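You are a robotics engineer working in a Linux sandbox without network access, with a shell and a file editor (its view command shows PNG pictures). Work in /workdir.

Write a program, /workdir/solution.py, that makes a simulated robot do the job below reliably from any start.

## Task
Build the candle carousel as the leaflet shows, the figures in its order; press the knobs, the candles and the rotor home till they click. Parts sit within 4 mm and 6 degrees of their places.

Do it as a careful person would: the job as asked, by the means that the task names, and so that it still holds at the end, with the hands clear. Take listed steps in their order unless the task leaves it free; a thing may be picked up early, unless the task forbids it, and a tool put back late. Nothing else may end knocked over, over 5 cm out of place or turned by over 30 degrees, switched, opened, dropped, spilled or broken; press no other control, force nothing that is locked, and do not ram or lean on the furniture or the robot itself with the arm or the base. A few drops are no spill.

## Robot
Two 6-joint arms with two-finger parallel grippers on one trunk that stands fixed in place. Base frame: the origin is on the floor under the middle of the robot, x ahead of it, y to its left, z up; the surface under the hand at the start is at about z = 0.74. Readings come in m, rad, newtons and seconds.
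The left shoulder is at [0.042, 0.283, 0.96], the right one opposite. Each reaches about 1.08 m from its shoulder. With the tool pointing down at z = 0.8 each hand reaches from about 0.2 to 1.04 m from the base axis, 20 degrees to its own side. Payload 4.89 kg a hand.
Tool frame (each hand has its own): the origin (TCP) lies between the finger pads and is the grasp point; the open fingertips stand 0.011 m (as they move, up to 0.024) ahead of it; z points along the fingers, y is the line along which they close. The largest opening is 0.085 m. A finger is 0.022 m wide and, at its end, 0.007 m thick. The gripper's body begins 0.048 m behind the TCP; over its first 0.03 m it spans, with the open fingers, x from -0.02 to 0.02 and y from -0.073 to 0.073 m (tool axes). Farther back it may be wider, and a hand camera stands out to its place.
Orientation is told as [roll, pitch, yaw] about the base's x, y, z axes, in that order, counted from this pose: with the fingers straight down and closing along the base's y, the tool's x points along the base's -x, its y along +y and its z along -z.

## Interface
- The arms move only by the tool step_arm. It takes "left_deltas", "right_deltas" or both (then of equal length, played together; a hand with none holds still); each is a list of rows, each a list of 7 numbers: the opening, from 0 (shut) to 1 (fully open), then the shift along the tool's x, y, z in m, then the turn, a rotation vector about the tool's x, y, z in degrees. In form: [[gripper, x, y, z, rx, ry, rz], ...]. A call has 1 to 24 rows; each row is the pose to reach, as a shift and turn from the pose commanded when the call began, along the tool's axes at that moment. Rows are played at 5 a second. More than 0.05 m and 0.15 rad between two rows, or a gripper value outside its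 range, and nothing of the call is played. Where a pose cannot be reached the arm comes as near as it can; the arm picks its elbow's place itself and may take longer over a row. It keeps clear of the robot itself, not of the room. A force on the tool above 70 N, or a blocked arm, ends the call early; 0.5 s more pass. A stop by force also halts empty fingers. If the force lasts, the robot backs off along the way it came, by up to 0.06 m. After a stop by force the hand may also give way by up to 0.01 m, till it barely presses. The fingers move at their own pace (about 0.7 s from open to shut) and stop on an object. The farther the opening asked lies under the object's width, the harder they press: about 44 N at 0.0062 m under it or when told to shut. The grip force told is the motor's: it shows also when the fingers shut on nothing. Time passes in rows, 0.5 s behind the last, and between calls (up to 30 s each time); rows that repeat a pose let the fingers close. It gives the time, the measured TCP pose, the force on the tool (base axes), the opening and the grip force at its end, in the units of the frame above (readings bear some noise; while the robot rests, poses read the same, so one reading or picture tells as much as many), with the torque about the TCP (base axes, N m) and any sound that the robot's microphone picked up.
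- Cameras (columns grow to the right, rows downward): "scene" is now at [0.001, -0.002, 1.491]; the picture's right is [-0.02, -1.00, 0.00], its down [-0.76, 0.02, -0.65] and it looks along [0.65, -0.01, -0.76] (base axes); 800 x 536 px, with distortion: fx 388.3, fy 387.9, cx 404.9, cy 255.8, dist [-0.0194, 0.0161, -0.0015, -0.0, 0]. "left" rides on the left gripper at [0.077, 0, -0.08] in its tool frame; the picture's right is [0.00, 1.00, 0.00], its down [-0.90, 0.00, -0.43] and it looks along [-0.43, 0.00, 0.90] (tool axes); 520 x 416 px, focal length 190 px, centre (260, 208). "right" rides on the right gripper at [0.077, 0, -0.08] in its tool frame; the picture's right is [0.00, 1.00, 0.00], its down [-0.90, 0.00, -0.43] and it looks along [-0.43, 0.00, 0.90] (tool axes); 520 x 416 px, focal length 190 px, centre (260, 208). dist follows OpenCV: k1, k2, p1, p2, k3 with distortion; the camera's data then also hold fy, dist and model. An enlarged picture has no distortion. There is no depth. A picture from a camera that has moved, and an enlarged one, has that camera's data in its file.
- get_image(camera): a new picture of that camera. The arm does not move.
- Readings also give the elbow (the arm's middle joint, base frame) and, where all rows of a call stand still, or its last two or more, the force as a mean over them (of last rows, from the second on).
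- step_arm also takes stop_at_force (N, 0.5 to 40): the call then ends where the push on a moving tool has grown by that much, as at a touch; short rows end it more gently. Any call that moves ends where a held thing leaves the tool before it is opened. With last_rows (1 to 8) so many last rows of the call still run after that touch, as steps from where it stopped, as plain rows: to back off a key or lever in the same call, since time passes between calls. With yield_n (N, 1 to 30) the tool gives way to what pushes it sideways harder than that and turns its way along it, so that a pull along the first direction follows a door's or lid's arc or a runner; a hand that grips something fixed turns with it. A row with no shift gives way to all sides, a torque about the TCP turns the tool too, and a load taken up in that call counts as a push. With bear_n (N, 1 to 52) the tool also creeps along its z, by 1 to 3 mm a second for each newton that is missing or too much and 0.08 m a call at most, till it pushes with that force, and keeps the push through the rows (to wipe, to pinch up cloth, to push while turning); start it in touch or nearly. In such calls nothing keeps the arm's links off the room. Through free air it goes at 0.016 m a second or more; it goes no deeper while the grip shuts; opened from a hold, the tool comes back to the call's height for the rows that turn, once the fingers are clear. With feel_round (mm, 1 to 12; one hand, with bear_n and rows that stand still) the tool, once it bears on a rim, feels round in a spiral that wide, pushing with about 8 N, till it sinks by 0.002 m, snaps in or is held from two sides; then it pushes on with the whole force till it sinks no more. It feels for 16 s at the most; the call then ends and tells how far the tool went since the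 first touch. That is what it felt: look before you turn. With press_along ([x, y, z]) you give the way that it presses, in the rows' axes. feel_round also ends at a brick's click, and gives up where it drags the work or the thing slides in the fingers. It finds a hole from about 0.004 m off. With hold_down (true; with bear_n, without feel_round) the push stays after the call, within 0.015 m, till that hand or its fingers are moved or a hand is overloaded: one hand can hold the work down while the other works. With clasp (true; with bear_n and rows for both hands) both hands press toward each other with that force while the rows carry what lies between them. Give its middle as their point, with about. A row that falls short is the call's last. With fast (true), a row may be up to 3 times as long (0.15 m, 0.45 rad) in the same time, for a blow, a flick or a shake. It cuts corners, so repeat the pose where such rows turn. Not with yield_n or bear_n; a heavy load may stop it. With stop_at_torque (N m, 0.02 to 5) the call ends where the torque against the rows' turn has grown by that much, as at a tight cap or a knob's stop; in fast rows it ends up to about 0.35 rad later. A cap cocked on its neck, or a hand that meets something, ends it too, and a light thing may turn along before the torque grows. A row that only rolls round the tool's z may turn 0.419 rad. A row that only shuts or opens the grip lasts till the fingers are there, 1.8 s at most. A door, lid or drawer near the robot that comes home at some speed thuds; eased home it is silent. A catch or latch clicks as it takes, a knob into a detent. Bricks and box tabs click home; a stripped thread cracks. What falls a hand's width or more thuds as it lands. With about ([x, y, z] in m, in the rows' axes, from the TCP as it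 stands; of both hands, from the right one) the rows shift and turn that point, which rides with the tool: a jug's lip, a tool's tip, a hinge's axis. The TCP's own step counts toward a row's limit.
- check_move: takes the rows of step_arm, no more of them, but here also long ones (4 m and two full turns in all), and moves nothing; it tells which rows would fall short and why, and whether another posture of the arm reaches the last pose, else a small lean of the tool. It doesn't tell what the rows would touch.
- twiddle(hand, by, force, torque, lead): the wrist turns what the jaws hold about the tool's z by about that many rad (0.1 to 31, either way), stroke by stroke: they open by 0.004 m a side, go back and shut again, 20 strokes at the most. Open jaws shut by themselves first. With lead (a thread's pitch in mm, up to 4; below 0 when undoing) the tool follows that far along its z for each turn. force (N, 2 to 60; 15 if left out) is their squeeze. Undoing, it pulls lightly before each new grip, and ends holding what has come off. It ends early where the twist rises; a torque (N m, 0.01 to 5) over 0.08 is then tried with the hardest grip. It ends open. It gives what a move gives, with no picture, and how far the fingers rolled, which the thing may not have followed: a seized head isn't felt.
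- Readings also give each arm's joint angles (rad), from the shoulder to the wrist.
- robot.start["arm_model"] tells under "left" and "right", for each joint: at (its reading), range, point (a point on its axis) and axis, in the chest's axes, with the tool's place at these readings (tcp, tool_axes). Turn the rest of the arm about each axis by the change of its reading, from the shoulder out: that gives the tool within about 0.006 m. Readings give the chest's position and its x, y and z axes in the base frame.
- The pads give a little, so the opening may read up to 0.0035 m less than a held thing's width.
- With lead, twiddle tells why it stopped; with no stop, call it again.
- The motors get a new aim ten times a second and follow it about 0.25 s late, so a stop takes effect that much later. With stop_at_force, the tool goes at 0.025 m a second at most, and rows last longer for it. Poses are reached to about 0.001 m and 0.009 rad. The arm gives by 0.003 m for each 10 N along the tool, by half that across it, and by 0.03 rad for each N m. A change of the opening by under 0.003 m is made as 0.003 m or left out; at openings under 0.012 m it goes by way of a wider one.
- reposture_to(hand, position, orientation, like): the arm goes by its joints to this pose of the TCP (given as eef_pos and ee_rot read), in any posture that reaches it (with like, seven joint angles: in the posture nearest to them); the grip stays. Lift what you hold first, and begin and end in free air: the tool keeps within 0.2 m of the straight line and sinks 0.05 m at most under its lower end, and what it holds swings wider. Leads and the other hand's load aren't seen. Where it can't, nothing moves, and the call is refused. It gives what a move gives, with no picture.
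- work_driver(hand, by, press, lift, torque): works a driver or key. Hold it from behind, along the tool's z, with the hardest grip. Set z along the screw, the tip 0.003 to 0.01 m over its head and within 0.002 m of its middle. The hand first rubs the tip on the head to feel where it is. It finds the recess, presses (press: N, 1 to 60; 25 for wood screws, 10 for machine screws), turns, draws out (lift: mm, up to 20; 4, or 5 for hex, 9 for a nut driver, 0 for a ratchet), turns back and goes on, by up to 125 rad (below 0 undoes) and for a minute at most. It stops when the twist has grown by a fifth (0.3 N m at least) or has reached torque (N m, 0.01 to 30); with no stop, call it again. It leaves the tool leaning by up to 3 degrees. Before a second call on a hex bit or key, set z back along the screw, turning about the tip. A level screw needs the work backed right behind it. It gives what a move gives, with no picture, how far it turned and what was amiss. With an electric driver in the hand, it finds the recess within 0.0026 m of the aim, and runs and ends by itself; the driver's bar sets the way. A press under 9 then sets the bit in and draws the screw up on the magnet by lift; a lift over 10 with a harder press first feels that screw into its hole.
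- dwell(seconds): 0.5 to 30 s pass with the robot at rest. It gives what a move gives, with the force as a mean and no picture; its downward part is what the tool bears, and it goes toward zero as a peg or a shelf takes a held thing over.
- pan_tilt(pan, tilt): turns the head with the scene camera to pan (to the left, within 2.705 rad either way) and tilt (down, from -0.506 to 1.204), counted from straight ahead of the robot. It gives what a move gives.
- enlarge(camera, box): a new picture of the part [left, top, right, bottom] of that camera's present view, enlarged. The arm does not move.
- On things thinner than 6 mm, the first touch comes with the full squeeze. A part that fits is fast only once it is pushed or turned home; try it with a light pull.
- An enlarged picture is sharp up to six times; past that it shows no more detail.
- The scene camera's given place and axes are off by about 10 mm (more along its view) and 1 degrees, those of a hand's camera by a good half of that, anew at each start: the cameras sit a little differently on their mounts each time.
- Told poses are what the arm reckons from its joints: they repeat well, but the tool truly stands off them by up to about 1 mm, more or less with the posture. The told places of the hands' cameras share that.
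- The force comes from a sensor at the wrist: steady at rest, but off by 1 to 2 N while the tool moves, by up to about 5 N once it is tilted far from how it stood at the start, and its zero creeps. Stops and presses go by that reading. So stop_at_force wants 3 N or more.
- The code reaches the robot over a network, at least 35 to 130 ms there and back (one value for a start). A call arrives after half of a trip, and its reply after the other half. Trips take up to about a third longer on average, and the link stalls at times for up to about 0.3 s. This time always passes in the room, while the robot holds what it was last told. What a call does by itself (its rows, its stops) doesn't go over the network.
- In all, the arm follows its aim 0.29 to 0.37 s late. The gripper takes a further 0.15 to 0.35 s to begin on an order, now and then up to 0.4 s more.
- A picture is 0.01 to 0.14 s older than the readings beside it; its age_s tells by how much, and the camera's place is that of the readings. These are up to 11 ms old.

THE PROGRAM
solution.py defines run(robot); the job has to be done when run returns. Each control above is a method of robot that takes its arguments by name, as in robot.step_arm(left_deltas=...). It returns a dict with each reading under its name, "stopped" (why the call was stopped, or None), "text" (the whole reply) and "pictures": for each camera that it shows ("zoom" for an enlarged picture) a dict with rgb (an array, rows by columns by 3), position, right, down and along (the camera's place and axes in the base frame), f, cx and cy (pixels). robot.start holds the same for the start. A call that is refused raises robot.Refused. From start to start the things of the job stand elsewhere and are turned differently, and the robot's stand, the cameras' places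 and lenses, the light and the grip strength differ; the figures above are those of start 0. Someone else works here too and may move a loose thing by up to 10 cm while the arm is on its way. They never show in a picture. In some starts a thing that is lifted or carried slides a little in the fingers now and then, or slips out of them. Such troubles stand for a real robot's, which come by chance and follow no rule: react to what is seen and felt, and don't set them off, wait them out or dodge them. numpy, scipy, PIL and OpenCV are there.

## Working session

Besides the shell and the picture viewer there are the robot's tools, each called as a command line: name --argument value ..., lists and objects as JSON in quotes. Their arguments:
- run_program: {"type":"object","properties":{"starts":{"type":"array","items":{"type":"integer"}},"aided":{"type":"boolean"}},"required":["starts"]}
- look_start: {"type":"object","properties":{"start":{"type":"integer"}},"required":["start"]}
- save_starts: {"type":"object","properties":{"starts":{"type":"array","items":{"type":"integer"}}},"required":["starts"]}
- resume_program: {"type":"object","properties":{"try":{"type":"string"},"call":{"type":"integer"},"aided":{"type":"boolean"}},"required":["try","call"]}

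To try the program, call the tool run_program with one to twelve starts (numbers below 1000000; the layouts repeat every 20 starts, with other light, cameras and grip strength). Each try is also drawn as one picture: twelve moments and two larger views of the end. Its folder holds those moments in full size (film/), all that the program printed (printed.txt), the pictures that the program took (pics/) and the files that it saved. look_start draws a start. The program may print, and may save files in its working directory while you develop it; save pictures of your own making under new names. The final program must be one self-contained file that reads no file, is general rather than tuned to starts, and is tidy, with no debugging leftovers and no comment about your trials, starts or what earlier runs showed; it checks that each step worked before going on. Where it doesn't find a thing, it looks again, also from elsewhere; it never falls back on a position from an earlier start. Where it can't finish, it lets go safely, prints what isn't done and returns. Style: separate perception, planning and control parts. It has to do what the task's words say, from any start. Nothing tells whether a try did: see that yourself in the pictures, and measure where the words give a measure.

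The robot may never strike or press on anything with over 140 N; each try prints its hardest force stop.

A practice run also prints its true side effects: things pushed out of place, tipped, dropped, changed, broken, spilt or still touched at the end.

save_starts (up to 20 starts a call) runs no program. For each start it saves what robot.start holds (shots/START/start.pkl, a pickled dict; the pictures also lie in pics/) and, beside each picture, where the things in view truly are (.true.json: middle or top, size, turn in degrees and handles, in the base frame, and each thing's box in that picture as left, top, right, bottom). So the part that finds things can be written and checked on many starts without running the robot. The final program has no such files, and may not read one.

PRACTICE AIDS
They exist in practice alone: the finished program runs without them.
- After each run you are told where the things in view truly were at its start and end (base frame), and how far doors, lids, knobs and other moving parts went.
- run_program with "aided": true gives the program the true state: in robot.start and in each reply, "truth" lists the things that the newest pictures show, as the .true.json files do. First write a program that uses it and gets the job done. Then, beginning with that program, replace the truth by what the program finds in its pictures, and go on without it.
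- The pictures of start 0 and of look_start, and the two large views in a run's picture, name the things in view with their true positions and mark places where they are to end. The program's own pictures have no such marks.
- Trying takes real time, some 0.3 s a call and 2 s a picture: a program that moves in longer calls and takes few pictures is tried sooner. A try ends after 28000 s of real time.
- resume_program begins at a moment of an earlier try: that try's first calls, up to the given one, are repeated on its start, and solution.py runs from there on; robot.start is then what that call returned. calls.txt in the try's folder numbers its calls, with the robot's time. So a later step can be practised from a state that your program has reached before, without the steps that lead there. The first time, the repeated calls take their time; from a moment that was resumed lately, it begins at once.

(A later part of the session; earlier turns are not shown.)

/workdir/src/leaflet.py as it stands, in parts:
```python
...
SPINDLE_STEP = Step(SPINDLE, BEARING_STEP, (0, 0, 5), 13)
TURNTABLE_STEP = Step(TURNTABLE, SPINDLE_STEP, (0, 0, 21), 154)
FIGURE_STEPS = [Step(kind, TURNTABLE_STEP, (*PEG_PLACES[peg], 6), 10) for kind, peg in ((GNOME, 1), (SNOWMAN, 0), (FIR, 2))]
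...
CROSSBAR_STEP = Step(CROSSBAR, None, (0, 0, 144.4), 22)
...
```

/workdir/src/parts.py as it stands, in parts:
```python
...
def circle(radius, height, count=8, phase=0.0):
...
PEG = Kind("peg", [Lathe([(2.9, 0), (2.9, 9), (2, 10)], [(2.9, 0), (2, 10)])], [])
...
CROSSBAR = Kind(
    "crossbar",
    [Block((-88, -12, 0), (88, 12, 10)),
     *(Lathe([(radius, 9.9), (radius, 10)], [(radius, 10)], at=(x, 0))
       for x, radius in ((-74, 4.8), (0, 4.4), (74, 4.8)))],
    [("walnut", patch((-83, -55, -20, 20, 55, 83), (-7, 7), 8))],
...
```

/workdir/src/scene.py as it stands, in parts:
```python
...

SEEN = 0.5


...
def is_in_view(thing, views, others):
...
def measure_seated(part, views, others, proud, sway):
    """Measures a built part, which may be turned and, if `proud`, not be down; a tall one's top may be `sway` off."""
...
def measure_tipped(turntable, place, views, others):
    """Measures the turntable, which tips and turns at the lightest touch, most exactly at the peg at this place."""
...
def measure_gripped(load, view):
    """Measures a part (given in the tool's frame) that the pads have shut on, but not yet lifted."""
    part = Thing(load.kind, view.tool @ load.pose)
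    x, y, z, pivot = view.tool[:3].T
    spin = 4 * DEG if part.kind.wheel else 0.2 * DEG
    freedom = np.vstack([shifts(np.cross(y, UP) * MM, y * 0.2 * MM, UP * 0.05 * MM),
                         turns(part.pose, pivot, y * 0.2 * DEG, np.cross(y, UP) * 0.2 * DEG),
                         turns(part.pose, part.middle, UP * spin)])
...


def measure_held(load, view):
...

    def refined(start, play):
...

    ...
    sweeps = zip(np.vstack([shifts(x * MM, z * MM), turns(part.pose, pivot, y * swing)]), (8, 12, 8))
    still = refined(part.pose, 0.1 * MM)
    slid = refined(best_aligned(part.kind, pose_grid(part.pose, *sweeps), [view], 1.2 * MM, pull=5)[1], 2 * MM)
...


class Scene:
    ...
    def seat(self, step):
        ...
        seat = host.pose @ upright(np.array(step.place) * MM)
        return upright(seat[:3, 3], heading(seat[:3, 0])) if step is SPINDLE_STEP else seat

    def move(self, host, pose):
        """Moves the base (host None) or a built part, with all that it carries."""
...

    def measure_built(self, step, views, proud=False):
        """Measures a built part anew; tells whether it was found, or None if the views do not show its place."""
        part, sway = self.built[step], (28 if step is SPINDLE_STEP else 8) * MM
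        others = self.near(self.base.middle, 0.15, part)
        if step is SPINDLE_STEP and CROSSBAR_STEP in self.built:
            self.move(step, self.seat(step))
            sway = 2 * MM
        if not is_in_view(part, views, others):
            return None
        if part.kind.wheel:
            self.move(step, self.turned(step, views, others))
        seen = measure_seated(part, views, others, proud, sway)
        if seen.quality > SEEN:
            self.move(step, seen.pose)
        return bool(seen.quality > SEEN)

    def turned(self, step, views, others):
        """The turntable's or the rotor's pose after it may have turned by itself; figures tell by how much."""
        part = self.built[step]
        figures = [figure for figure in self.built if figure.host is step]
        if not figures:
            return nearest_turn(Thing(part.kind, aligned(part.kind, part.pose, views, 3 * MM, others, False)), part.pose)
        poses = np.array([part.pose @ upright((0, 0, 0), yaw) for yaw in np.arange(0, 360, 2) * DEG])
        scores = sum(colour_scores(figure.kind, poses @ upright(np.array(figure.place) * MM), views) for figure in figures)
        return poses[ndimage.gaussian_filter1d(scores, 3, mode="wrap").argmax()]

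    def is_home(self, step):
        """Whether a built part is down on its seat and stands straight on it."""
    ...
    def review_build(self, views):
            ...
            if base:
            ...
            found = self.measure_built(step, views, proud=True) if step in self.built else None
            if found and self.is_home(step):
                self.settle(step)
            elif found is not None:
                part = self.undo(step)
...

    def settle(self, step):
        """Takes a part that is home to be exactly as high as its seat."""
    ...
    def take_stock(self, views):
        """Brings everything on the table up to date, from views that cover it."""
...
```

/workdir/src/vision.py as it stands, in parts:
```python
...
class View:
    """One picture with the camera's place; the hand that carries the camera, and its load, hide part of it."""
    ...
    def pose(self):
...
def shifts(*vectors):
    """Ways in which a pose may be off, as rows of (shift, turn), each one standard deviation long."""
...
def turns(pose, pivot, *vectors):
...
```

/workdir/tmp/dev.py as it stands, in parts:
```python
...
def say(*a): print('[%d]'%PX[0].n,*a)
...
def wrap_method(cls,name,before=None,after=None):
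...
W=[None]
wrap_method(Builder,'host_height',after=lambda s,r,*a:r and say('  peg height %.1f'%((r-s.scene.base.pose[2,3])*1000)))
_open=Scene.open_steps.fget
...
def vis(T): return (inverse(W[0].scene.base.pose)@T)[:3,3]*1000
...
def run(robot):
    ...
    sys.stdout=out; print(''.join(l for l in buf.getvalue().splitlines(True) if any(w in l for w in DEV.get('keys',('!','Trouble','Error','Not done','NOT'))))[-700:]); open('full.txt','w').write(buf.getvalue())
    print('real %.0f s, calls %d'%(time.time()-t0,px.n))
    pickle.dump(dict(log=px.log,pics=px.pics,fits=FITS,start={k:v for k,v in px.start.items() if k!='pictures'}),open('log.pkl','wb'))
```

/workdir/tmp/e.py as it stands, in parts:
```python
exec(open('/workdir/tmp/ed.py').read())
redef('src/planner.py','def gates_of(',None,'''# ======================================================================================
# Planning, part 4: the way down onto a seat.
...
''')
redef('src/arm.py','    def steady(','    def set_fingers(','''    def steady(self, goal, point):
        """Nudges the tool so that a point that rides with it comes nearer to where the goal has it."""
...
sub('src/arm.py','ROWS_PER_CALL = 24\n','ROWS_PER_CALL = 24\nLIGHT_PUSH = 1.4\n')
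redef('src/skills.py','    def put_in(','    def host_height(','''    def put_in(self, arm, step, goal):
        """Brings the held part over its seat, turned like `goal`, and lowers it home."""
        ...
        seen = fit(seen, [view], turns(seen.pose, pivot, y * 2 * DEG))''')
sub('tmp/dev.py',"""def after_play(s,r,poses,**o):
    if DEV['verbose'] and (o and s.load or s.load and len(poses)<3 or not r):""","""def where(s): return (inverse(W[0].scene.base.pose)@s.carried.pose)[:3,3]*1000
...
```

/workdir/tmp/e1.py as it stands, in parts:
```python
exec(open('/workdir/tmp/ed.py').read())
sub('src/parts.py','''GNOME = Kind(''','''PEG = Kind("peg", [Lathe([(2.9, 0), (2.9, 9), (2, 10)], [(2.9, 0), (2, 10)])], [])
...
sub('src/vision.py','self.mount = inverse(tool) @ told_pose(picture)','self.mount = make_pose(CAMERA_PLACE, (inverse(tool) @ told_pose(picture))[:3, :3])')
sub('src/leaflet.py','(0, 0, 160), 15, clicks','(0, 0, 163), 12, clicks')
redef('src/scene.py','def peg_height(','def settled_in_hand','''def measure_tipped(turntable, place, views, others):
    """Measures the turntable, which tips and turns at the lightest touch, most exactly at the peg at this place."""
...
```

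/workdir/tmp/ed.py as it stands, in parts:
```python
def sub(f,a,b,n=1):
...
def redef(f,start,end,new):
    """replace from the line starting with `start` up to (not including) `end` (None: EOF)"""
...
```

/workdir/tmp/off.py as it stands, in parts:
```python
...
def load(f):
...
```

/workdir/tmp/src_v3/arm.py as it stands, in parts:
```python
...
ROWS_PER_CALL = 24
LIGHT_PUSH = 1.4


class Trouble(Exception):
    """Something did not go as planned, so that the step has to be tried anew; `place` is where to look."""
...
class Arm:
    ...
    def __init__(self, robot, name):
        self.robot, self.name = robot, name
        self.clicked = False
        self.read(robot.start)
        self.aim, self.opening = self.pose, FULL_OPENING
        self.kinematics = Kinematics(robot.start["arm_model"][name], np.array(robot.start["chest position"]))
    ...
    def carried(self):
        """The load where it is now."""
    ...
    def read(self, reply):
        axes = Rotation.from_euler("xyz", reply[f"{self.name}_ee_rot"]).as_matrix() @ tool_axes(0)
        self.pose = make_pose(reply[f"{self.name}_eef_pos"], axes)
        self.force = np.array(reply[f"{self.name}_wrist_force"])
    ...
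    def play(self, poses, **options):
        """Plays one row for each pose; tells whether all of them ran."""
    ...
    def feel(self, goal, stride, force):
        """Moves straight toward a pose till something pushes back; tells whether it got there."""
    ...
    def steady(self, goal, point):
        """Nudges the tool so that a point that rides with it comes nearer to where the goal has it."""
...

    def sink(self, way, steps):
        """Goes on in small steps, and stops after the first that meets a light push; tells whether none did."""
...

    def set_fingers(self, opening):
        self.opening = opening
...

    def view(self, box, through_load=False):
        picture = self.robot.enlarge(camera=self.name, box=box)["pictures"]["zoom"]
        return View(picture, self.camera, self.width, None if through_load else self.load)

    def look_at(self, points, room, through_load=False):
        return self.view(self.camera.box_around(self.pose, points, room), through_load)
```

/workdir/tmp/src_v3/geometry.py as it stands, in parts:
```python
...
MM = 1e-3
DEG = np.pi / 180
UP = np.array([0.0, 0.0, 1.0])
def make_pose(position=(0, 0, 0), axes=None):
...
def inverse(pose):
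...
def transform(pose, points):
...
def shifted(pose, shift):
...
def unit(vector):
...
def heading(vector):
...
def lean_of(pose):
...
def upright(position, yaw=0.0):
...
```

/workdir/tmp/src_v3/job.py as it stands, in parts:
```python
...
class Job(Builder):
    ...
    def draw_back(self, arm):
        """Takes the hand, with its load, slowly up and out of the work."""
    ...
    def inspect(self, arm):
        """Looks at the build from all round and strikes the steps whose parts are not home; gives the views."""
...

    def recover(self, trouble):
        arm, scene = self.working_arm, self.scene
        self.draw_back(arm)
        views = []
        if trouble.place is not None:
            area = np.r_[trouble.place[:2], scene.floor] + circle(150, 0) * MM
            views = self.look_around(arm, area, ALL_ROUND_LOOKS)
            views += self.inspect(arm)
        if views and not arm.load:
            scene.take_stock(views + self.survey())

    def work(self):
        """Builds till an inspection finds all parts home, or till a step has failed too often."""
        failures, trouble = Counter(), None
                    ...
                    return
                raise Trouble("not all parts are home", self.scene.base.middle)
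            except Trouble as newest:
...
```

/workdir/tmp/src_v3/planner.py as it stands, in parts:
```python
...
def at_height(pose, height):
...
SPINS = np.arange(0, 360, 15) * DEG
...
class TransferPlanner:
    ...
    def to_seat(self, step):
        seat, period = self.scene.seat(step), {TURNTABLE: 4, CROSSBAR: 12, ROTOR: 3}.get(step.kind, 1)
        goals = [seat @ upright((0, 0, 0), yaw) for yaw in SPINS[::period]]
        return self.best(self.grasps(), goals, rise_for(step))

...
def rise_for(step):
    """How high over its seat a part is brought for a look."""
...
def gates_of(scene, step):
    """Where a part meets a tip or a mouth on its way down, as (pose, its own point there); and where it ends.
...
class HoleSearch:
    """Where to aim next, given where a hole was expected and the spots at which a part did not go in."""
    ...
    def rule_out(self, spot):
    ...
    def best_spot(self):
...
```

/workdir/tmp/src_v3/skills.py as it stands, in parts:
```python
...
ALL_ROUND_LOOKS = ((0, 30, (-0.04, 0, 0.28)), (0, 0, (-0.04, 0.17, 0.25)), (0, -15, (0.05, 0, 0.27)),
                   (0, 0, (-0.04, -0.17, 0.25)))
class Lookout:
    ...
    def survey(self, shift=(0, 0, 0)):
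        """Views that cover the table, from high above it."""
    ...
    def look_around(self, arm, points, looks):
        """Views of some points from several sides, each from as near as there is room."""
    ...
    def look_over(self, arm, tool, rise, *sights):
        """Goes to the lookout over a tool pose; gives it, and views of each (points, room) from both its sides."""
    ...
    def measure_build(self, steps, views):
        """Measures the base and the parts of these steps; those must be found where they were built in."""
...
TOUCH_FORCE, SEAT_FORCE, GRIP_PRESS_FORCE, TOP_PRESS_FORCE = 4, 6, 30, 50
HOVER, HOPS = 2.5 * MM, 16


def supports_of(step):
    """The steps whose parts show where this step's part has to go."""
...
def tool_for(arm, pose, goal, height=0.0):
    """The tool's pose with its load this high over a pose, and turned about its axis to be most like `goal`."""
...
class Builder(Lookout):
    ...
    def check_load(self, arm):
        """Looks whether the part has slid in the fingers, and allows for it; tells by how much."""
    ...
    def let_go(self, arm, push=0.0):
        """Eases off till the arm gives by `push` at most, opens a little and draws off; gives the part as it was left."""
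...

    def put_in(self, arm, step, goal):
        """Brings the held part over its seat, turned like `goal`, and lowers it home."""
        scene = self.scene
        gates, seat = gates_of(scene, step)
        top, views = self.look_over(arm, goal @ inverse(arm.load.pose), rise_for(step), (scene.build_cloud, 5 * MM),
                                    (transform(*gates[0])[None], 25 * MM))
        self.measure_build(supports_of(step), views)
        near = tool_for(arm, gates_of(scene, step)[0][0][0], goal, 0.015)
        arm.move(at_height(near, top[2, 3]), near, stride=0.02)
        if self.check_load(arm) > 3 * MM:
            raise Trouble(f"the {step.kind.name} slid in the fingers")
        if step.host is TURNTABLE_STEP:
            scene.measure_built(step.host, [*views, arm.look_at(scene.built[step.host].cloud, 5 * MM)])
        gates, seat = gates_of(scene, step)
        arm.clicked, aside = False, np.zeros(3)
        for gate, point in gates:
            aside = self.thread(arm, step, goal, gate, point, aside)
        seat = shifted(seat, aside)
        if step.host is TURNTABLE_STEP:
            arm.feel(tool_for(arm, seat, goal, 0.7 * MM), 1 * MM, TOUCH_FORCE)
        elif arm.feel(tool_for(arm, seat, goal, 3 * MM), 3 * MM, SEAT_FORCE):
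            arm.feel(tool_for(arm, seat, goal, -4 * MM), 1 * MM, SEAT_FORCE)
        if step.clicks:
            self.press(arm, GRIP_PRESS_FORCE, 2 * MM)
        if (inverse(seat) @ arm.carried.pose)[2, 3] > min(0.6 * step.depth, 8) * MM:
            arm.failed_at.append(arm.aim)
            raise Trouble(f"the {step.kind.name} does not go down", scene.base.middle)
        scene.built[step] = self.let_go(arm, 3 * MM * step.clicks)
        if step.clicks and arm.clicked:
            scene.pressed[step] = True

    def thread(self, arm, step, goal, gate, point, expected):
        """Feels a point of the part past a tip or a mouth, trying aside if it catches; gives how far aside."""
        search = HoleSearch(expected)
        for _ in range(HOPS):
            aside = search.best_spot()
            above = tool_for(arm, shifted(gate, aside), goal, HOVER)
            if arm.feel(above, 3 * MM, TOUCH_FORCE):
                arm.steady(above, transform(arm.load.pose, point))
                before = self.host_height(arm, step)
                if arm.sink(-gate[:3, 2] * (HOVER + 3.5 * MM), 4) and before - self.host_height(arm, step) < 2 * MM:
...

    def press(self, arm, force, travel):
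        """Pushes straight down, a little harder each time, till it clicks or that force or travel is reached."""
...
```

View /workdir/tmp/a.png

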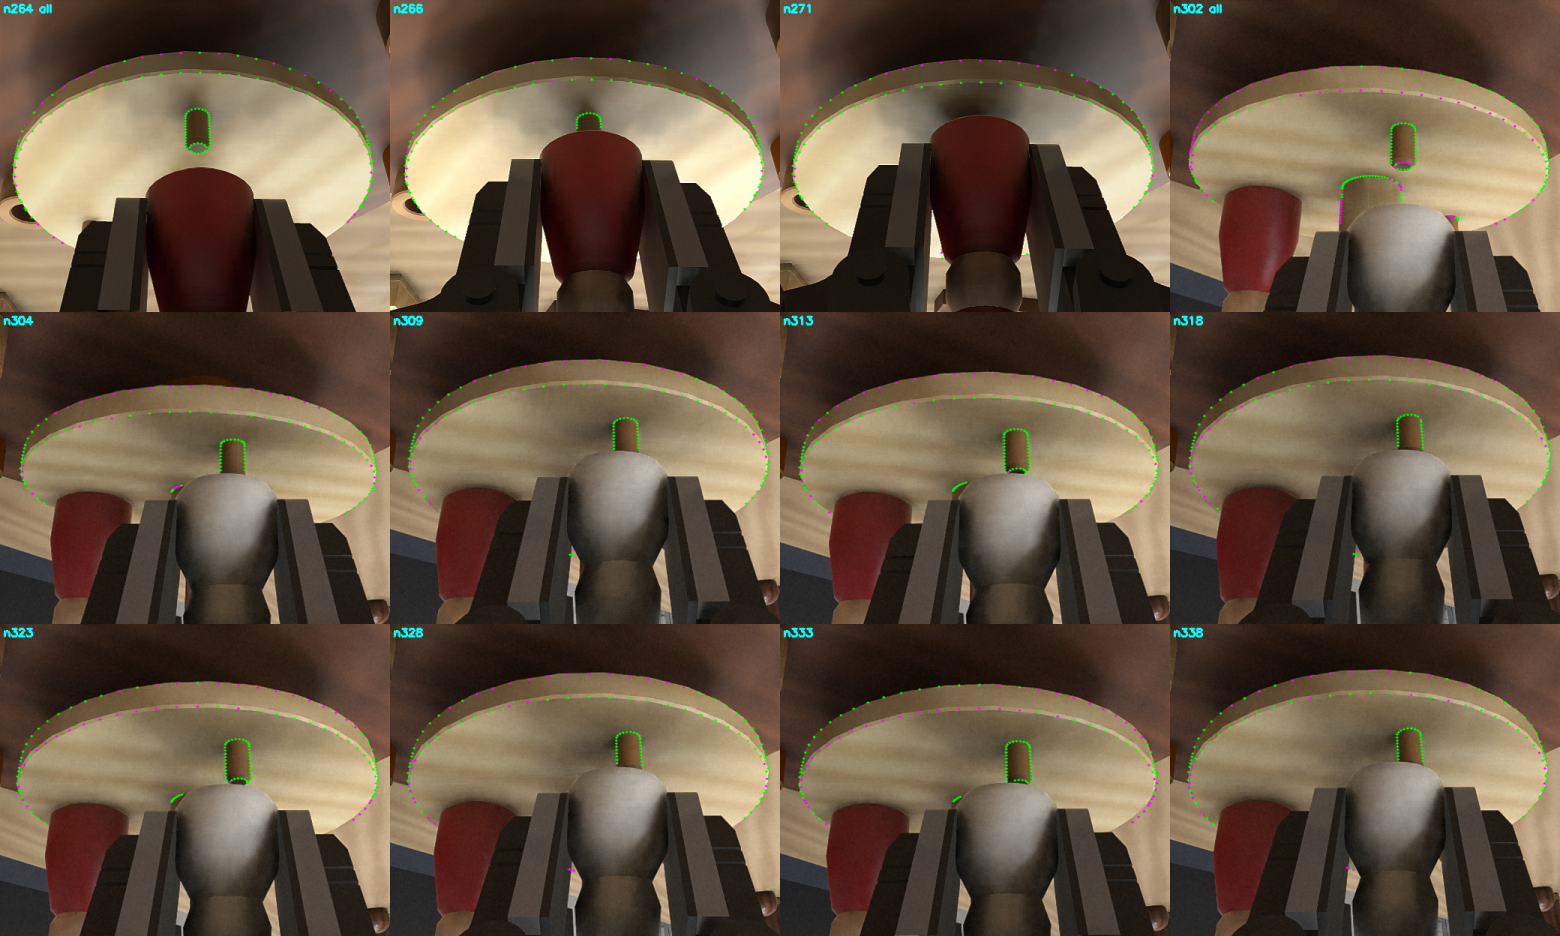

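```bash
cd /workdir; cat > tmp/e2.py <<'E'
exec(open('/workdir/tmp/ed.py').read())
sub('src/leaflet.py','(0, 0, 21), 154)','(0, 0, 22), 153)')
# ---- arm
sub('src/arm.py','LIGHT_PUSH = 1.4\n','SIDE_GIVE = 0.2 * MM\n')
sub('src/arm.py','''        self.clicked = False
        self.read(robot.start)
''','''        self.clicked, self.bias, self.pictures = False, np.zeros(3), 0
        self.read(robot.start)
''')
sub('src/arm.py','make_pose(reply[f"{self.name}_eef_pos"], axes)','make_pose(reply[f"{self.name}_eef_pos"] + self.bias, axes)')
redef('src/arm.py','    def sink(','    def set_fingers','''    def sink(self, way, limit):
        """Goes this far in small steps, giving way to side forces; tells whether it did so against less than `limit`."""
        before, end, along = self.force, self.pose[:3, 3] + way, unit(way)
        for _ in range(12):
            push = self.force - before
            if -push @ along > limit:
                break
            if (end - self.pose[:3, 3]) @ along < 0.7 * MM:
                return True
            side = push - (push @ along) * along
            self.play([shifted(self.aim, along * 1.5 * MM + side * SIDE_GIVE * (np.linalg.norm(side) > 1))])
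        return False

''')
redef('src/arm.py','    def view(','    def look_at','''    def view(self, box, through_load=False):
        """An enlarged picture. The told places of tool and camera differ by a fixed bias, which is averaged out here."""
        picture = self.robot.enlarge(camera=self.name, box=box)["pictures"]["zoom"]
        view = View(picture, self.camera, self.width, None if through_load else self.load)
        self.pictures += 1
        change = (view.tool - self.pose)[:3, 3] / self.pictures
        self.bias, self.pose, self.aim = self.bias + change, shifted(self.pose, change), shifted(self.aim, change)
        return view

''')
# ---- scene
redef('src/scene.py','    freedom = np.vstack([shifts(np.cross(y, UP) * MM','                         turns(part.pose, pivot, y * 0.2','''    freedom = np.vstack([shifts(np.cross(y, UP) * 0.5 * MM, y * 0.3 * MM, z * 0.3 * MM, UP * 0.2 * MM),
''')
sub('src/scene.py','still = refined(part.pose, 0.1 * MM)','still = refined(part.pose, 0.25 * MM)')
sub('src/scene.py','SEEN = 0.5\n','SEEN, MISSING = 0.5, 0.35\n')
redef('src/scene.py','    def measure_built(','    def turned(','''    def measure_built(self, step, views, proud=False):
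        """Measures a built part anew; tells whether it was found, or None if the views leave that open."""
        part, sway = self.built[step], (28 if step is SPINDLE_STEP else 8 if proud else 2) * MM
        others = self.near(self.base.middle, 0.15, part)
        if step is SPINDLE_STEP and CROSSBAR_STEP in self.built:
            self.move(step, self.seat(step))
            sway = 2 * MM
        if not is_in_view(part, views, others):
            return None
        if part.kind.wheel:
            self.move(step, self.turned(step, views, others))
        seen = measure_seated(part, views, others, proud, sway)
        if seen.quality > SEEN:
            self.move(step, seen.pose)
        return True if seen.quality > SEEN else False if seen.quality < MISSING else None

    def measure_peg(self, step, views):
        """Measures the turntable for a figure's step; gives how high that peg is tipped, or None if it is not seen."""
        turntable, place = self.built[TURNTABLE_STEP], np.array(step.place) * MM
        seen = measure_tipped(turntable, place, views, self.near(turntable.middle, 0.15, turntable))
        if seen.quality < MISSING:
            return None
        self.move(TURNTABLE_STEP, seen.pose)
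        return seen.pose[2, :2] @ place[:2]

''')
sub('src/scene.py','''        return upright(seat[:3, 3], heading(seat[:3, 0])) if step is SPINDLE_STEP else seat''',
'''        return make_pose(seat[:3, 3], self.base.pose[:3, :3]) if step is SPINDLE_STEP else seat''')
sub('src/scene.py','''            if found and self.is_home(step):
                self.settle(step)
            elif found is not None:''','''            if found and self.is_home(step):
                self.settle(step)
            elif found is False or found and not self.pressed.get(step):''')
# ---- planner
sub('src/planner.py','''        goals = [seat @ upright((0, 0, 0), yaw) for yaw in SPINS[::period]]
''','''        seat = seat @ upright((0, 0, 0), heading((inverse(seat) @ self.scene.base.pose)[:3, 0]))
        goals = [seat @ upright((0, 0, 0), yaw) for yaw in SPINS[::period]]
''')
# ---- skills
sub('src/skills.py','HOVER, HOPS = 2.5 * MM, 16\n','''LIGHT_PUSH, GUIDING_PUSH = 1.4, 6
HOVER, HOPS = 2.5 * MM, 16

# How far outside its peg a figure is aimed, try by try: a peg that is pushed down swings outward, into the hole.
OUTWARD_AIMS = np.array([0.9, 0.9, 1.8, 0.2, 2.6, 1.3]) * MM
''')
redef('src/skills.py','    def put_in(','    def press(self','''    def put_in(self, arm, step, goal):
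        """Brings the held part over its seat, turned like `goal`, lowers it home and lets it go."""
        scene = self.scene
        gates, _ = gates_of(scene, step)
        top, views = self.look_over(arm, goal @ inverse(arm.load.pose), rise_for(step), (scene.build_cloud, 5 * MM),
                                    (transform(*gates[0])[None], 25 * MM))
        self.measure_build(supports_of(step), views)
        near = tool_for(arm, gates_of(scene, step)[0][0][0], goal, 0.015)
        arm.move(at_height(near, top[2, 3]), near, stride=0.02)
        if self.check_load(arm) > 3 * MM:
            raise Trouble(f"the {step.kind.name} slid in the fingers")
        arm.clicked = False
        if step in FIGURE_STEPS:
            self.watch_peg(arm, step, views)
            self.lower_figure(arm, step, goal)
        else:
            self.lower(arm, step, goal)
        scene.built[step] = self.let_go(arm, 3 * MM * step.clicks)
        if step.clicks and arm.clicked:
            scene.pressed[step] = True

    def lower(self, arm, step, goal):
        """Lowers a part through its gates till it is felt to sit; presses it if it is to click."""
        (gates, seat), aside = gates_of(self.scene, step), np.zeros(3)
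        for number, (gate, point) in enumerate(gates):
            sways = step is TURNTABLE_STEP or step is CROSSBAR_STEP and number == 0
            aside = self.thread(arm, goal, gate, point, aside, LIGHT_PUSH if sways else GUIDING_PUSH)
        seat = shifted(seat, aside)
        if arm.feel(tool_for(arm, seat, goal, 2.5 * MM), 3 * MM, SEAT_FORCE):
            arm.feel(tool_for(arm, seat, goal, -4 * MM), 1 * MM, SEAT_FORCE)
        if step.clicks:
            self.press(arm, GRIP_PRESS_FORCE, 2 * MM)
        if (inverse(seat) @ arm.carried.pose)[2, 3] > min(0.6 * step.depth, 8) * MM:
            arm.failed_at.append(arm.aim)
            raise Trouble(f"the {step.kind.name} does not go down")

    def thread(self, arm, goal, gate, point, expected, push):
        """Feels a point of the part past a tip or a mouth, trying aside if it catches; gives how far aside."""
        search = HoleSearch(expected)
        for _ in range(HOPS):
            aside = search.best_spot()
            above = tool_for(arm, shifted(gate, aside), goal, HOVER)
            if arm.feel(above, 3 * MM, TOUCH_FORCE):
                arm.steady(above, transform(arm.load.pose, point))
                start, way = arm.aim, -gate[:3, 2] * (HOVER + 3.5 * MM)
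                if arm.sink(way, push):
                    return aside + np.cross(unit(way), np.cross((arm.aim - start)[:3, 3], unit(way)))
            search.rule_out(transform(arm.carried.pose, point) - transform(gate, point))
            arm.play([at_height(arm.aim, above[2, 3] + 0.5 * MM)])
            if arm.load.kind is CROSSBAR:
                self.check_load(arm)
        arm.failed_at.append(arm.aim)
        raise Trouble(f"the {arm.load.kind.name} does not go in")

    def lower_figure(self, arm, step, goal):
        """Lowers a figure onto its peg. The turntable gives way to a push too light to be felt, so it is watched."""
        for outward in OUTWARD_AIMS:
            for height in (5 * MM, HOVER):
                seat = self.scene.seat(step)
                seat = shifted(seat, outward * unit(seat[:3, 3] - transform(self.scene.built[step.host].pose, 6 * MM * UP)))
                above = tool_for(arm, seat, goal, PEG.height + height)
                arm.move(above, stride=5 * MM)
                tipped = self.watch_peg(arm, step)
            arm.steady(above, arm.load.pose[:3, 3])
            lowest, free, gap = min(tipped, 0.7 * MM) - 2.2 * MM, True, np.inf
            while free and gap > 1.8 * MM:
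                free = arm.sink(-seat[:3, 2] * 1.5 * MM, LIGHT_PUSH)
                free &= self.watch_peg(arm, step) > lowest
                gap = (inverse(self.scene.seat(step)) @ arm.carried.pose)[2, 3]
            if gap < 6 * MM:
                return
            arm.move(at_height(arm.aim, above[2, 3] + 3 * MM), stride=2 * MM)
            self.watch_peg(arm, step)
        arm.failed_at.append(arm.aim)
        raise Trouble(f"the {step.kind.name} does not go on its peg")

    def watch_peg(self, arm, step, earlier_views=()):
        tipped = self.scene.measure_peg(step, [*earlier_views, arm.look_at(self.scene.built[step.host].cloud, 5 * MM)])
        if tipped is None:
            raise Trouble("the turntable is not where it was")
        return tipped

''')
t=open('/workdir/src/skills.py').read().replace(', self.scene.base.middle)',')').replace(', scene.base.middle)',')'); open('/workdir/src/skills.py','w').write(t)
redef('src/job.py','    def recover(','    def work(','''    def recover(self, trouble):
        """Takes a fresh look at the build and, unless a part is in hand, at the table."""
        arm, scene = self.working_arm, self.scene
        self.draw_back(arm)
        views = []
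        if trouble.place is not None:
            area = np.r_[trouble.place[:2], scene.floor] + circle(150, 0) * MM
            views = self.look_around(arm, area, ALL_ROUND_LOOKS)
        views += self.inspect(arm)
        if not arm.load and (scene.wanted or trouble.place is not None):
            scene.take_stock(views + self.survey())

''')
sub('src/job.py','raise Trouble("not all parts are home", self.scene.base.middle)','raise Trouble("not all parts are home")')
# ---- dev
sub('tmp/dev.py','''wrap_method(Builder,'host_height',after=lambda s,r,*a:r and say('  peg height %.1f'%((r-s.scene.base.pose[2,3])*1000)))''',
'''def after_watch(s,r,arm,step,*a):
    T=s.scene.built[step.host].pose; out=unit(T[:3,:3]@(np.array(step.place)*(1,1,0))); d=(arm.carried.pose-s.scene.seat(step))[:3,3]*1000
    say('  peg tipped %.1f'%(r*1000),'fig out/on/up',np.array([d@out,d@np.cross(T[:3,2],out),d@T[:3,2]-10]),'lean %.1f'%(lean_of(T)/DEG),'z %.1f'%(vis(T)[2]))
wrap_method(Builder,'watch_peg',after=after_watch)''')
sub('tmp/dev.py',"print('real %.0f s, calls %d'%(time.time()-t0,px.n))","print('real %.0f s, cpu %.0f, calls %d, pics %d'%(time.time()-t0,time.process_time(),px.n,len(px.pics)))")
E
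python tmp/e2.py; ./mk "DEV['keys']=('Trouble','Error','NOT','END','TOP','WANTED'); DEV['halt_lost']=True; DEV['maxrec']=4"; grep -n "base.middle" src/*.py; df -h /workdir | tail -1; du -sh runs
```

```text
2403 lines
src/scene.py:184:        seen = sharpen(self.base, views, 4 * MM, self.near(self.base.middle, 0.15, self.base))
src/scene.py:192:        others = self.near(self.base.middle, 0.15, part)
src/search.py:148:            sightings += [(view, base) for view in own if view.shows(view.project(base.middle))]
/dev/vda        252G  2.5G   79G   4% /
922M	runs
```

```bash
cd /workdir; cat > tmp/e3.py <<'E'
exec(open('/workdir/tmp/ed.py').read())
sub('src/arm.py','along * 1.5 * MM + side','along * min(1.5 * MM, way @ along) + side')
redef('src/skills.py','            lowest, free, gap =','            if gap < 6','''            rest, free, gap = min(tipped, 0.7 * MM), True, np.inf
            while free and gap > 1.6 * MM:
                free = arm.sink(-seat[:3, 2] * 1.25 * MM, LIGHT_PUSH)
                sunk = rest - self.watch_peg(arm, step)
                gap = (inverse(self.scene.seat(step)) @ arm.carried.pose)[2, 3]
                free &= sunk < (1.5 if gap > PEG.height - 1.2 * MM else 3) * MM
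''')
E
python tmp/e3.py; ./mk "DEV['keys']=('Trouble','Error','NOT','END','TOP','WANTED'); DEV['halt_lost']=True; DEV['maxrec']=4"
```

```text
2404 lines
```

run_program --starts '[22,24,25,28]'

```text
start 22: the program ran to its end; ended at 1122 s after 857 calls; force stops 0; side effects: none; picture: runs/023_start22/film.png
truly, at the start (base frame, m): carousel base middle [0.541, 0.015, 0.756], turned 67.0 degrees; spindle bearing middle [0.667, -0.163, 0.749], turned -150.0 degrees; carousel spindle middle [0.859, -0.253, 0.832], turned 79.0 degrees; carousel turntable middle [0.643, 0.259, 0.752], turned -70.0 degrees; wooden fir middle [0.711, -0.289, 0.766], turned 105.0 degrees; wooden snowman middle [0.928, -0.392, 0.763], turned -1.0 degrees; wooden gnome middle [0.744, -0.032, 0.766], turned -31.0 degrees; carousel post middle [0.872, -0.186, 0.819], turned 79.0 degrees; carousel post middle [0.846, -0.321, 0.819], turned 79.0 degrees; carousel crossbar middle [0.804, 0.071, 0.745], turned -179.0 degrees; post knob middle [0.589, -0.397, 0.749], turned -7.0 degrees; post knob middle [0.718, 0.013, 0.749], turned -92.0 degrees; carousel rotor middle [0.81, 0.181, 0.761], turned 86.0 degrees; carousel candle middle [0.821, -0.176, 0.778], turned 79.0 degrees; carousel candle middle [0.812, -0.221, 0.778], turned 79.0 degrees; carousel candle middle [0.803, -0.266, 0.778], turned 79.0 degrees
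truly, at the end (base frame, m): carousel base middle [0.542, 0.015, 0.756], turned 67.0 degrees; spindle bearing middle [0.542, 0.016, 0.767], turned -143.0 degrees; carousel spindle middle [0.542, 0.014, 0.85], turned 81.0 degrees; carousel turntable middle [0.542, 0.015, 0.796], turned -61.0 degrees; wooden fir middle [0.573, -0.004, 0.816], turned -144.0 degrees; wooden snowman middle [0.544, 0.05, 0.815], turned -9.0 degrees; wooden gnome middle [0.511, -0.003, 0.817], turned -40.0 degrees; carousel post middle [0.512, -0.053, 0.832], turned 81.0 degrees; carousel post middle [0.571, 0.084, 0.832], turned 82.0 degrees; carousel crossbar middle [0.542, 0.015, 0.888], turned 67.0 degrees; post knob middle [0.512, -0.053, 0.906], turned -37.0 degrees; post knob middle [0.571, 0.084, 0.906], turned -38.0 degrees; carousel rotor middle [0.543, 0.013, 0.947], turned 66.0 degrees; carousel candle middle [0.62, 0.039, 0.791], turned 82.0 degrees; carousel candle middle [0.578, -0.058, 0.791], turned 82.0 degrees; carousel candle middle [0.463, -0.008, 0.791], turned 82.0 degrees
Trouble: the fir is not home.
Trouble: the knob is not home.
[833]   NOT HOME rotor [  1.7  -3.1  -0.    0.3   0.9 -90.2]
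Trouble: the rotor is not home.
END t=1122 open []

real 1540 s, cpu 83, calls 857, pics 303

start 24: the program ran to its end; ended at 1030 s after 809 calls; force stops 0; side effects: none; picture: runs/023_start24/film.png
truly, at the start (base frame, m): carousel base middle [0.655, -0.077, 0.756], turned -94.0 degrees; spindle bearing middle [0.513, -0.128, 0.749], turned 14.0 degrees; carousel spindle middle [0.765, -0.331, 0.832], turned 85.0 degrees; carousel turntable middle [0.493, 0.121, 0.752], turned -9.0 degrees; wooden fir middle [0.511, -0.227, 0.766], turned -36.0 degrees; wooden snowman middle [0.57, -0.276, 0.763], turned 27.0 degrees; wooden gnome middle [0.97, -0.354, 0.766], turned 53.0 degrees; carousel post middle [0.772, -0.263, 0.819], turned 85.0 degrees; carousel post middle [0.759, -0.4, 0.819], turned 85.0 degrees; carousel crossbar middle [0.827, -0.107, 0.745], turned 83.0 degrees; post knob middle [0.593, -0.227, 0.749], turned 106.0 degrees; post knob middle [0.43, -0.334, 0.749], turned -5.0 degrees; carousel rotor middle [0.729, 0.205, 0.761], turned 83.0 degrees; carousel candle middle [0.72, -0.258, 0.778], turned 85.0 degrees; carousel candle middle [0.716, -0.303, 0.778], turned 85.0 degrees; carousel candle middle [0.711, -0.349, 0.778], turned 85.0 degrees
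truly, at the end (base frame, m): carousel base middle [0.655, -0.077, 0.756], turned -94.0 degrees; spindle bearing middle [0.655, -0.076, 0.767], turned 10.0 degrees; carousel spindle middle [0.655, -0.075, 0.85], turned 87.0 degrees; carousel turntable middle [0.655, -0.075, 0.796], turned -40.0 degrees; wooden fir middle [0.631, -0.102, 0.817], turned -23.0 degrees; wooden snowman middle [0.69, -0.08, 0.815], turned -7.0 degrees; wooden gnome middle [0.642, -0.041, 0.816], turned 49.0 degrees; carousel post middle [0.65, -0.15, 0.832], turned 70.0 degrees; carousel post middle [0.66, -0.002, 0.832], turned 86.0 degrees; carousel crossbar middle [0.656, -0.076, 0.888], turned -94.0 degrees; post knob middle [0.65, -0.15, 0.906], turned -63.0 degrees; post knob middle [0.66, -0.002, 0.906], turned 174.0 degrees; carousel rotor middle [0.654, -0.074, 0.947], turned 86.0 degrees; carousel candle middle [0.721, -0.028, 0.791], turned 87.0 degrees; carousel candle middle [0.714, -0.133, 0.791], turned 87.0 degrees; carousel candle middle [0.589, -0.125, 0.791], turned 87.0 degrees
Trouble: the crossbar does not go down.
Trouble: the crossbar slid in the fingers.
END t=1030 open []

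real 1476 s, cpu 77, calls 809, pics 304

start 25: the program ran to its end; ended at 1298 s after 923 calls; force stops 0; side effects: none; picture: runs/023_start25/film.png
truly, at the start (base frame, m): carousel base middle [0.622, -0.033, 0.756], turned -90.0 degrees; spindle bearing middle [0.531, -0.299, 0.749], turned 68.0 degrees; carousel spindle middle [0.733, -0.282, 0.832], turned 101.0 degrees; carousel turntable middle [0.424, 0.143, 0.752], turned 1.0 degrees; wooden fir middle [0.421, -0.021, 0.766], turned -168.0 degrees; wooden snowman middle [0.545, -0.219, 0.763], turned 104.0 degrees; wooden gnome middle [0.498, -0.367, 0.766], turned -91.0 degrees; carousel post middle [0.72, -0.215, 0.819], turned 101.0 degrees; carousel post middle [0.747, -0.35, 0.819], turned 101.0 degrees; carousel crossbar middle [0.765, -0.03, 0.745], turned -90.0 degrees; post knob middle [0.81, -0.333, 0.749], turned 113.0 degrees; post knob middle [0.443, -0.139, 0.749], turned 138.0 degrees; carousel rotor middle [0.683, 0.225, 0.761], turned 171.0 degrees; carousel candle middle [0.669, -0.225, 0.778], turned 101.0 degrees; carousel candle middle [0.678, -0.27, 0.778], turned 101.0 degrees; carousel candle middle [0.687, -0.315, 0.778], turned 101.0 degrees
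truly, at the end (base frame, m): carousel base middle [0.622, -0.033, 0.756], turned -90.0 degrees; spindle bearing middle [0.622, -0.034, 0.767], turned 70.0 degrees; carousel spindle middle [0.616, -0.031, 0.85], turned 105.0 degrees; carousel turntable middle [0.62, -0.033, 0.796], turned 29.0 degrees; wooden fir middle [0.636, -0.064, 0.819], turned -168.0 degrees; wooden snowman middle [0.637, -0.002, 0.815], turned 58.0 degrees; wooden gnome middle [0.581, -0.033, 0.814], turned -31.0 degrees; carousel post middle [0.623, -0.107, 0.832], turned 105.0 degrees; carousel post middle [0.621, 0.041, 0.832], turned 106.0 degrees; carousel crossbar middle [0.399, 0.179, 0.745], turned -87.0 degrees; post knob middle [0.81, -0.333, 0.749], turned 113.0 degrees; post knob middle [0.443, -0.139, 0.749], turned 138.0 degrees; carousel rotor middle [0.683, 0.225, 0.761], turned 171.0 degrees; carousel candle middle [0.669, -0.225, 0.778], turned 101.0 degrees; carousel candle middle [0.678, -0.27, 0.778], turned 101.0 degrees; carousel candle middle [0.687, -0.315, 0.778], turned 101.0 degrees
Trouble: the crossbar could not be taken.
Trouble: the crossbar slipped out of the fingers.
Trouble: the crossbar slipped out of the fingers.
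Trouble: the crossbar slipped out of the fingers.
Trouble: the crossbar slipped out of the fingers.
END t=1298 open ['crossbar', 'knob', 'knob', 'candle', 'candle', 'candle', 'candle', 'rotor']

real 1483 s, cpu 110, calls 923, pics 361

start 28: the program ran to its end; ended at 380 s after 270 calls; force stops 0; side effects: none; picture: runs/023_start28/film.png
truly, at the start (base frame, m): carousel base middle [0.585, -0.07, 0.756], turned 90.0 degrees; spindle bearing middle [0.683, 0.102, 0.749], turned 135.0 degrees; carousel spindle middle [0.465, 0.17, 0.832], turned -88.0 degrees; carousel turntable middle [0.848, -0.163, 0.752], turned -61.0 degrees; wooden fir middle [0.589, 0.249, 0.766], turned 102.0 degrees; wooden snowman middle [0.711, 0.178, 0.763], turned -55.0 degrees; wooden gnome middle [0.355, 0.226, 0.766], turned 54.0 degrees; carousel post middle [0.468, 0.101, 0.819], turned -88.0 degrees; carousel post middle [0.462, 0.239, 0.819], turned -88.0 degrees; carousel crossbar middle [0.436, -0.029, 0.745], turned 101.0 degrees; post knob middle [0.74, -0.14, 0.749], turned -142.0 degrees; post knob middle [0.796, -0.02, 0.749], turned -124.0 degrees; carousel rotor middle [0.601, -0.298, 0.761], turned 179.0 degrees; carousel candle middle [0.52, 0.103, 0.778], turned -88.0 degrees; carousel candle middle [0.518, 0.149, 0.778], turned -88.0 degrees; carousel candle middle [0.516, 0.195, 0.778], turned -88.0 degrees
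truly, at the end (base frame, m): carousel base middle [0.585, -0.07, 0.756], turned 90.0 degrees; spindle bearing middle [0.584, -0.068, 0.77], turned 137.0 degrees; carousel spindle middle [0.562, -0.022, 0.837], turned -78.0 degrees; carousel turntable middle [0.576, -0.05, 0.796], turned -154.0 degrees; wooden fir middle [0.589, 0.249, 0.766], turned 102.0 degrees; wooden snowman middle [0.711, 0.178, 0.763], turned -55.0 degrees; wooden gnome middle [0.558, -0.012, 0.793], turned 94.0 degrees; carousel post middle [0.468, 0.101, 0.819], turned -88.0 degrees; carousel post middle [0.462, 0.239, 0.819], turned -88.0 degrees; carousel crossbar middle [0.436, -0.029, 0.745], turned 101.0 degrees; post knob middle [0.74, -0.14, 0.749], turned -142.0 degrees; post knob middle [0.796, -0.02, 0.749], turned -124.0 degrees; carousel rotor middle [0.601, -0.298, 0.761], turned 179.0 degrees; carousel candle middle [0.52, 0.103, 0.778], turned -88.0 degrees; carousel candle middle [0.518, 0.149, 0.778], turned -88.0 degrees; carousel candle middle [0.516, 0.195, 0.778], turned -88.0 degrees
Trouble: the spindle is not where it was put.
[270]  recovered; loose: [('crossbar', [435.0, -29.0, 745.0], 0), ('rotor', [599.0, -297.0, 761.0], 0), ('snowman', [711.0, 179.0, 763.0], 0), ('fir', [588.0, 249.0, 763.0], 0), ('knob', [794.0, -20.0, 749.0], 90), ('knob', [738.0, -139.0, 749.0], 90), ('gnome', [497.0, -661.0, 765.0], 0)] WANTED ['spindle', 'turntable']
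END t=379 open ['spindle', 'turntable', 'gnome', 'snowman', 'fir', 'post', 'post', 'crossbar', 'knob', 'knob', 'candle', 'candle', 'candle', 'candle', 'rotor']

real 448 s, cpu 48, calls 270, pics 119
```

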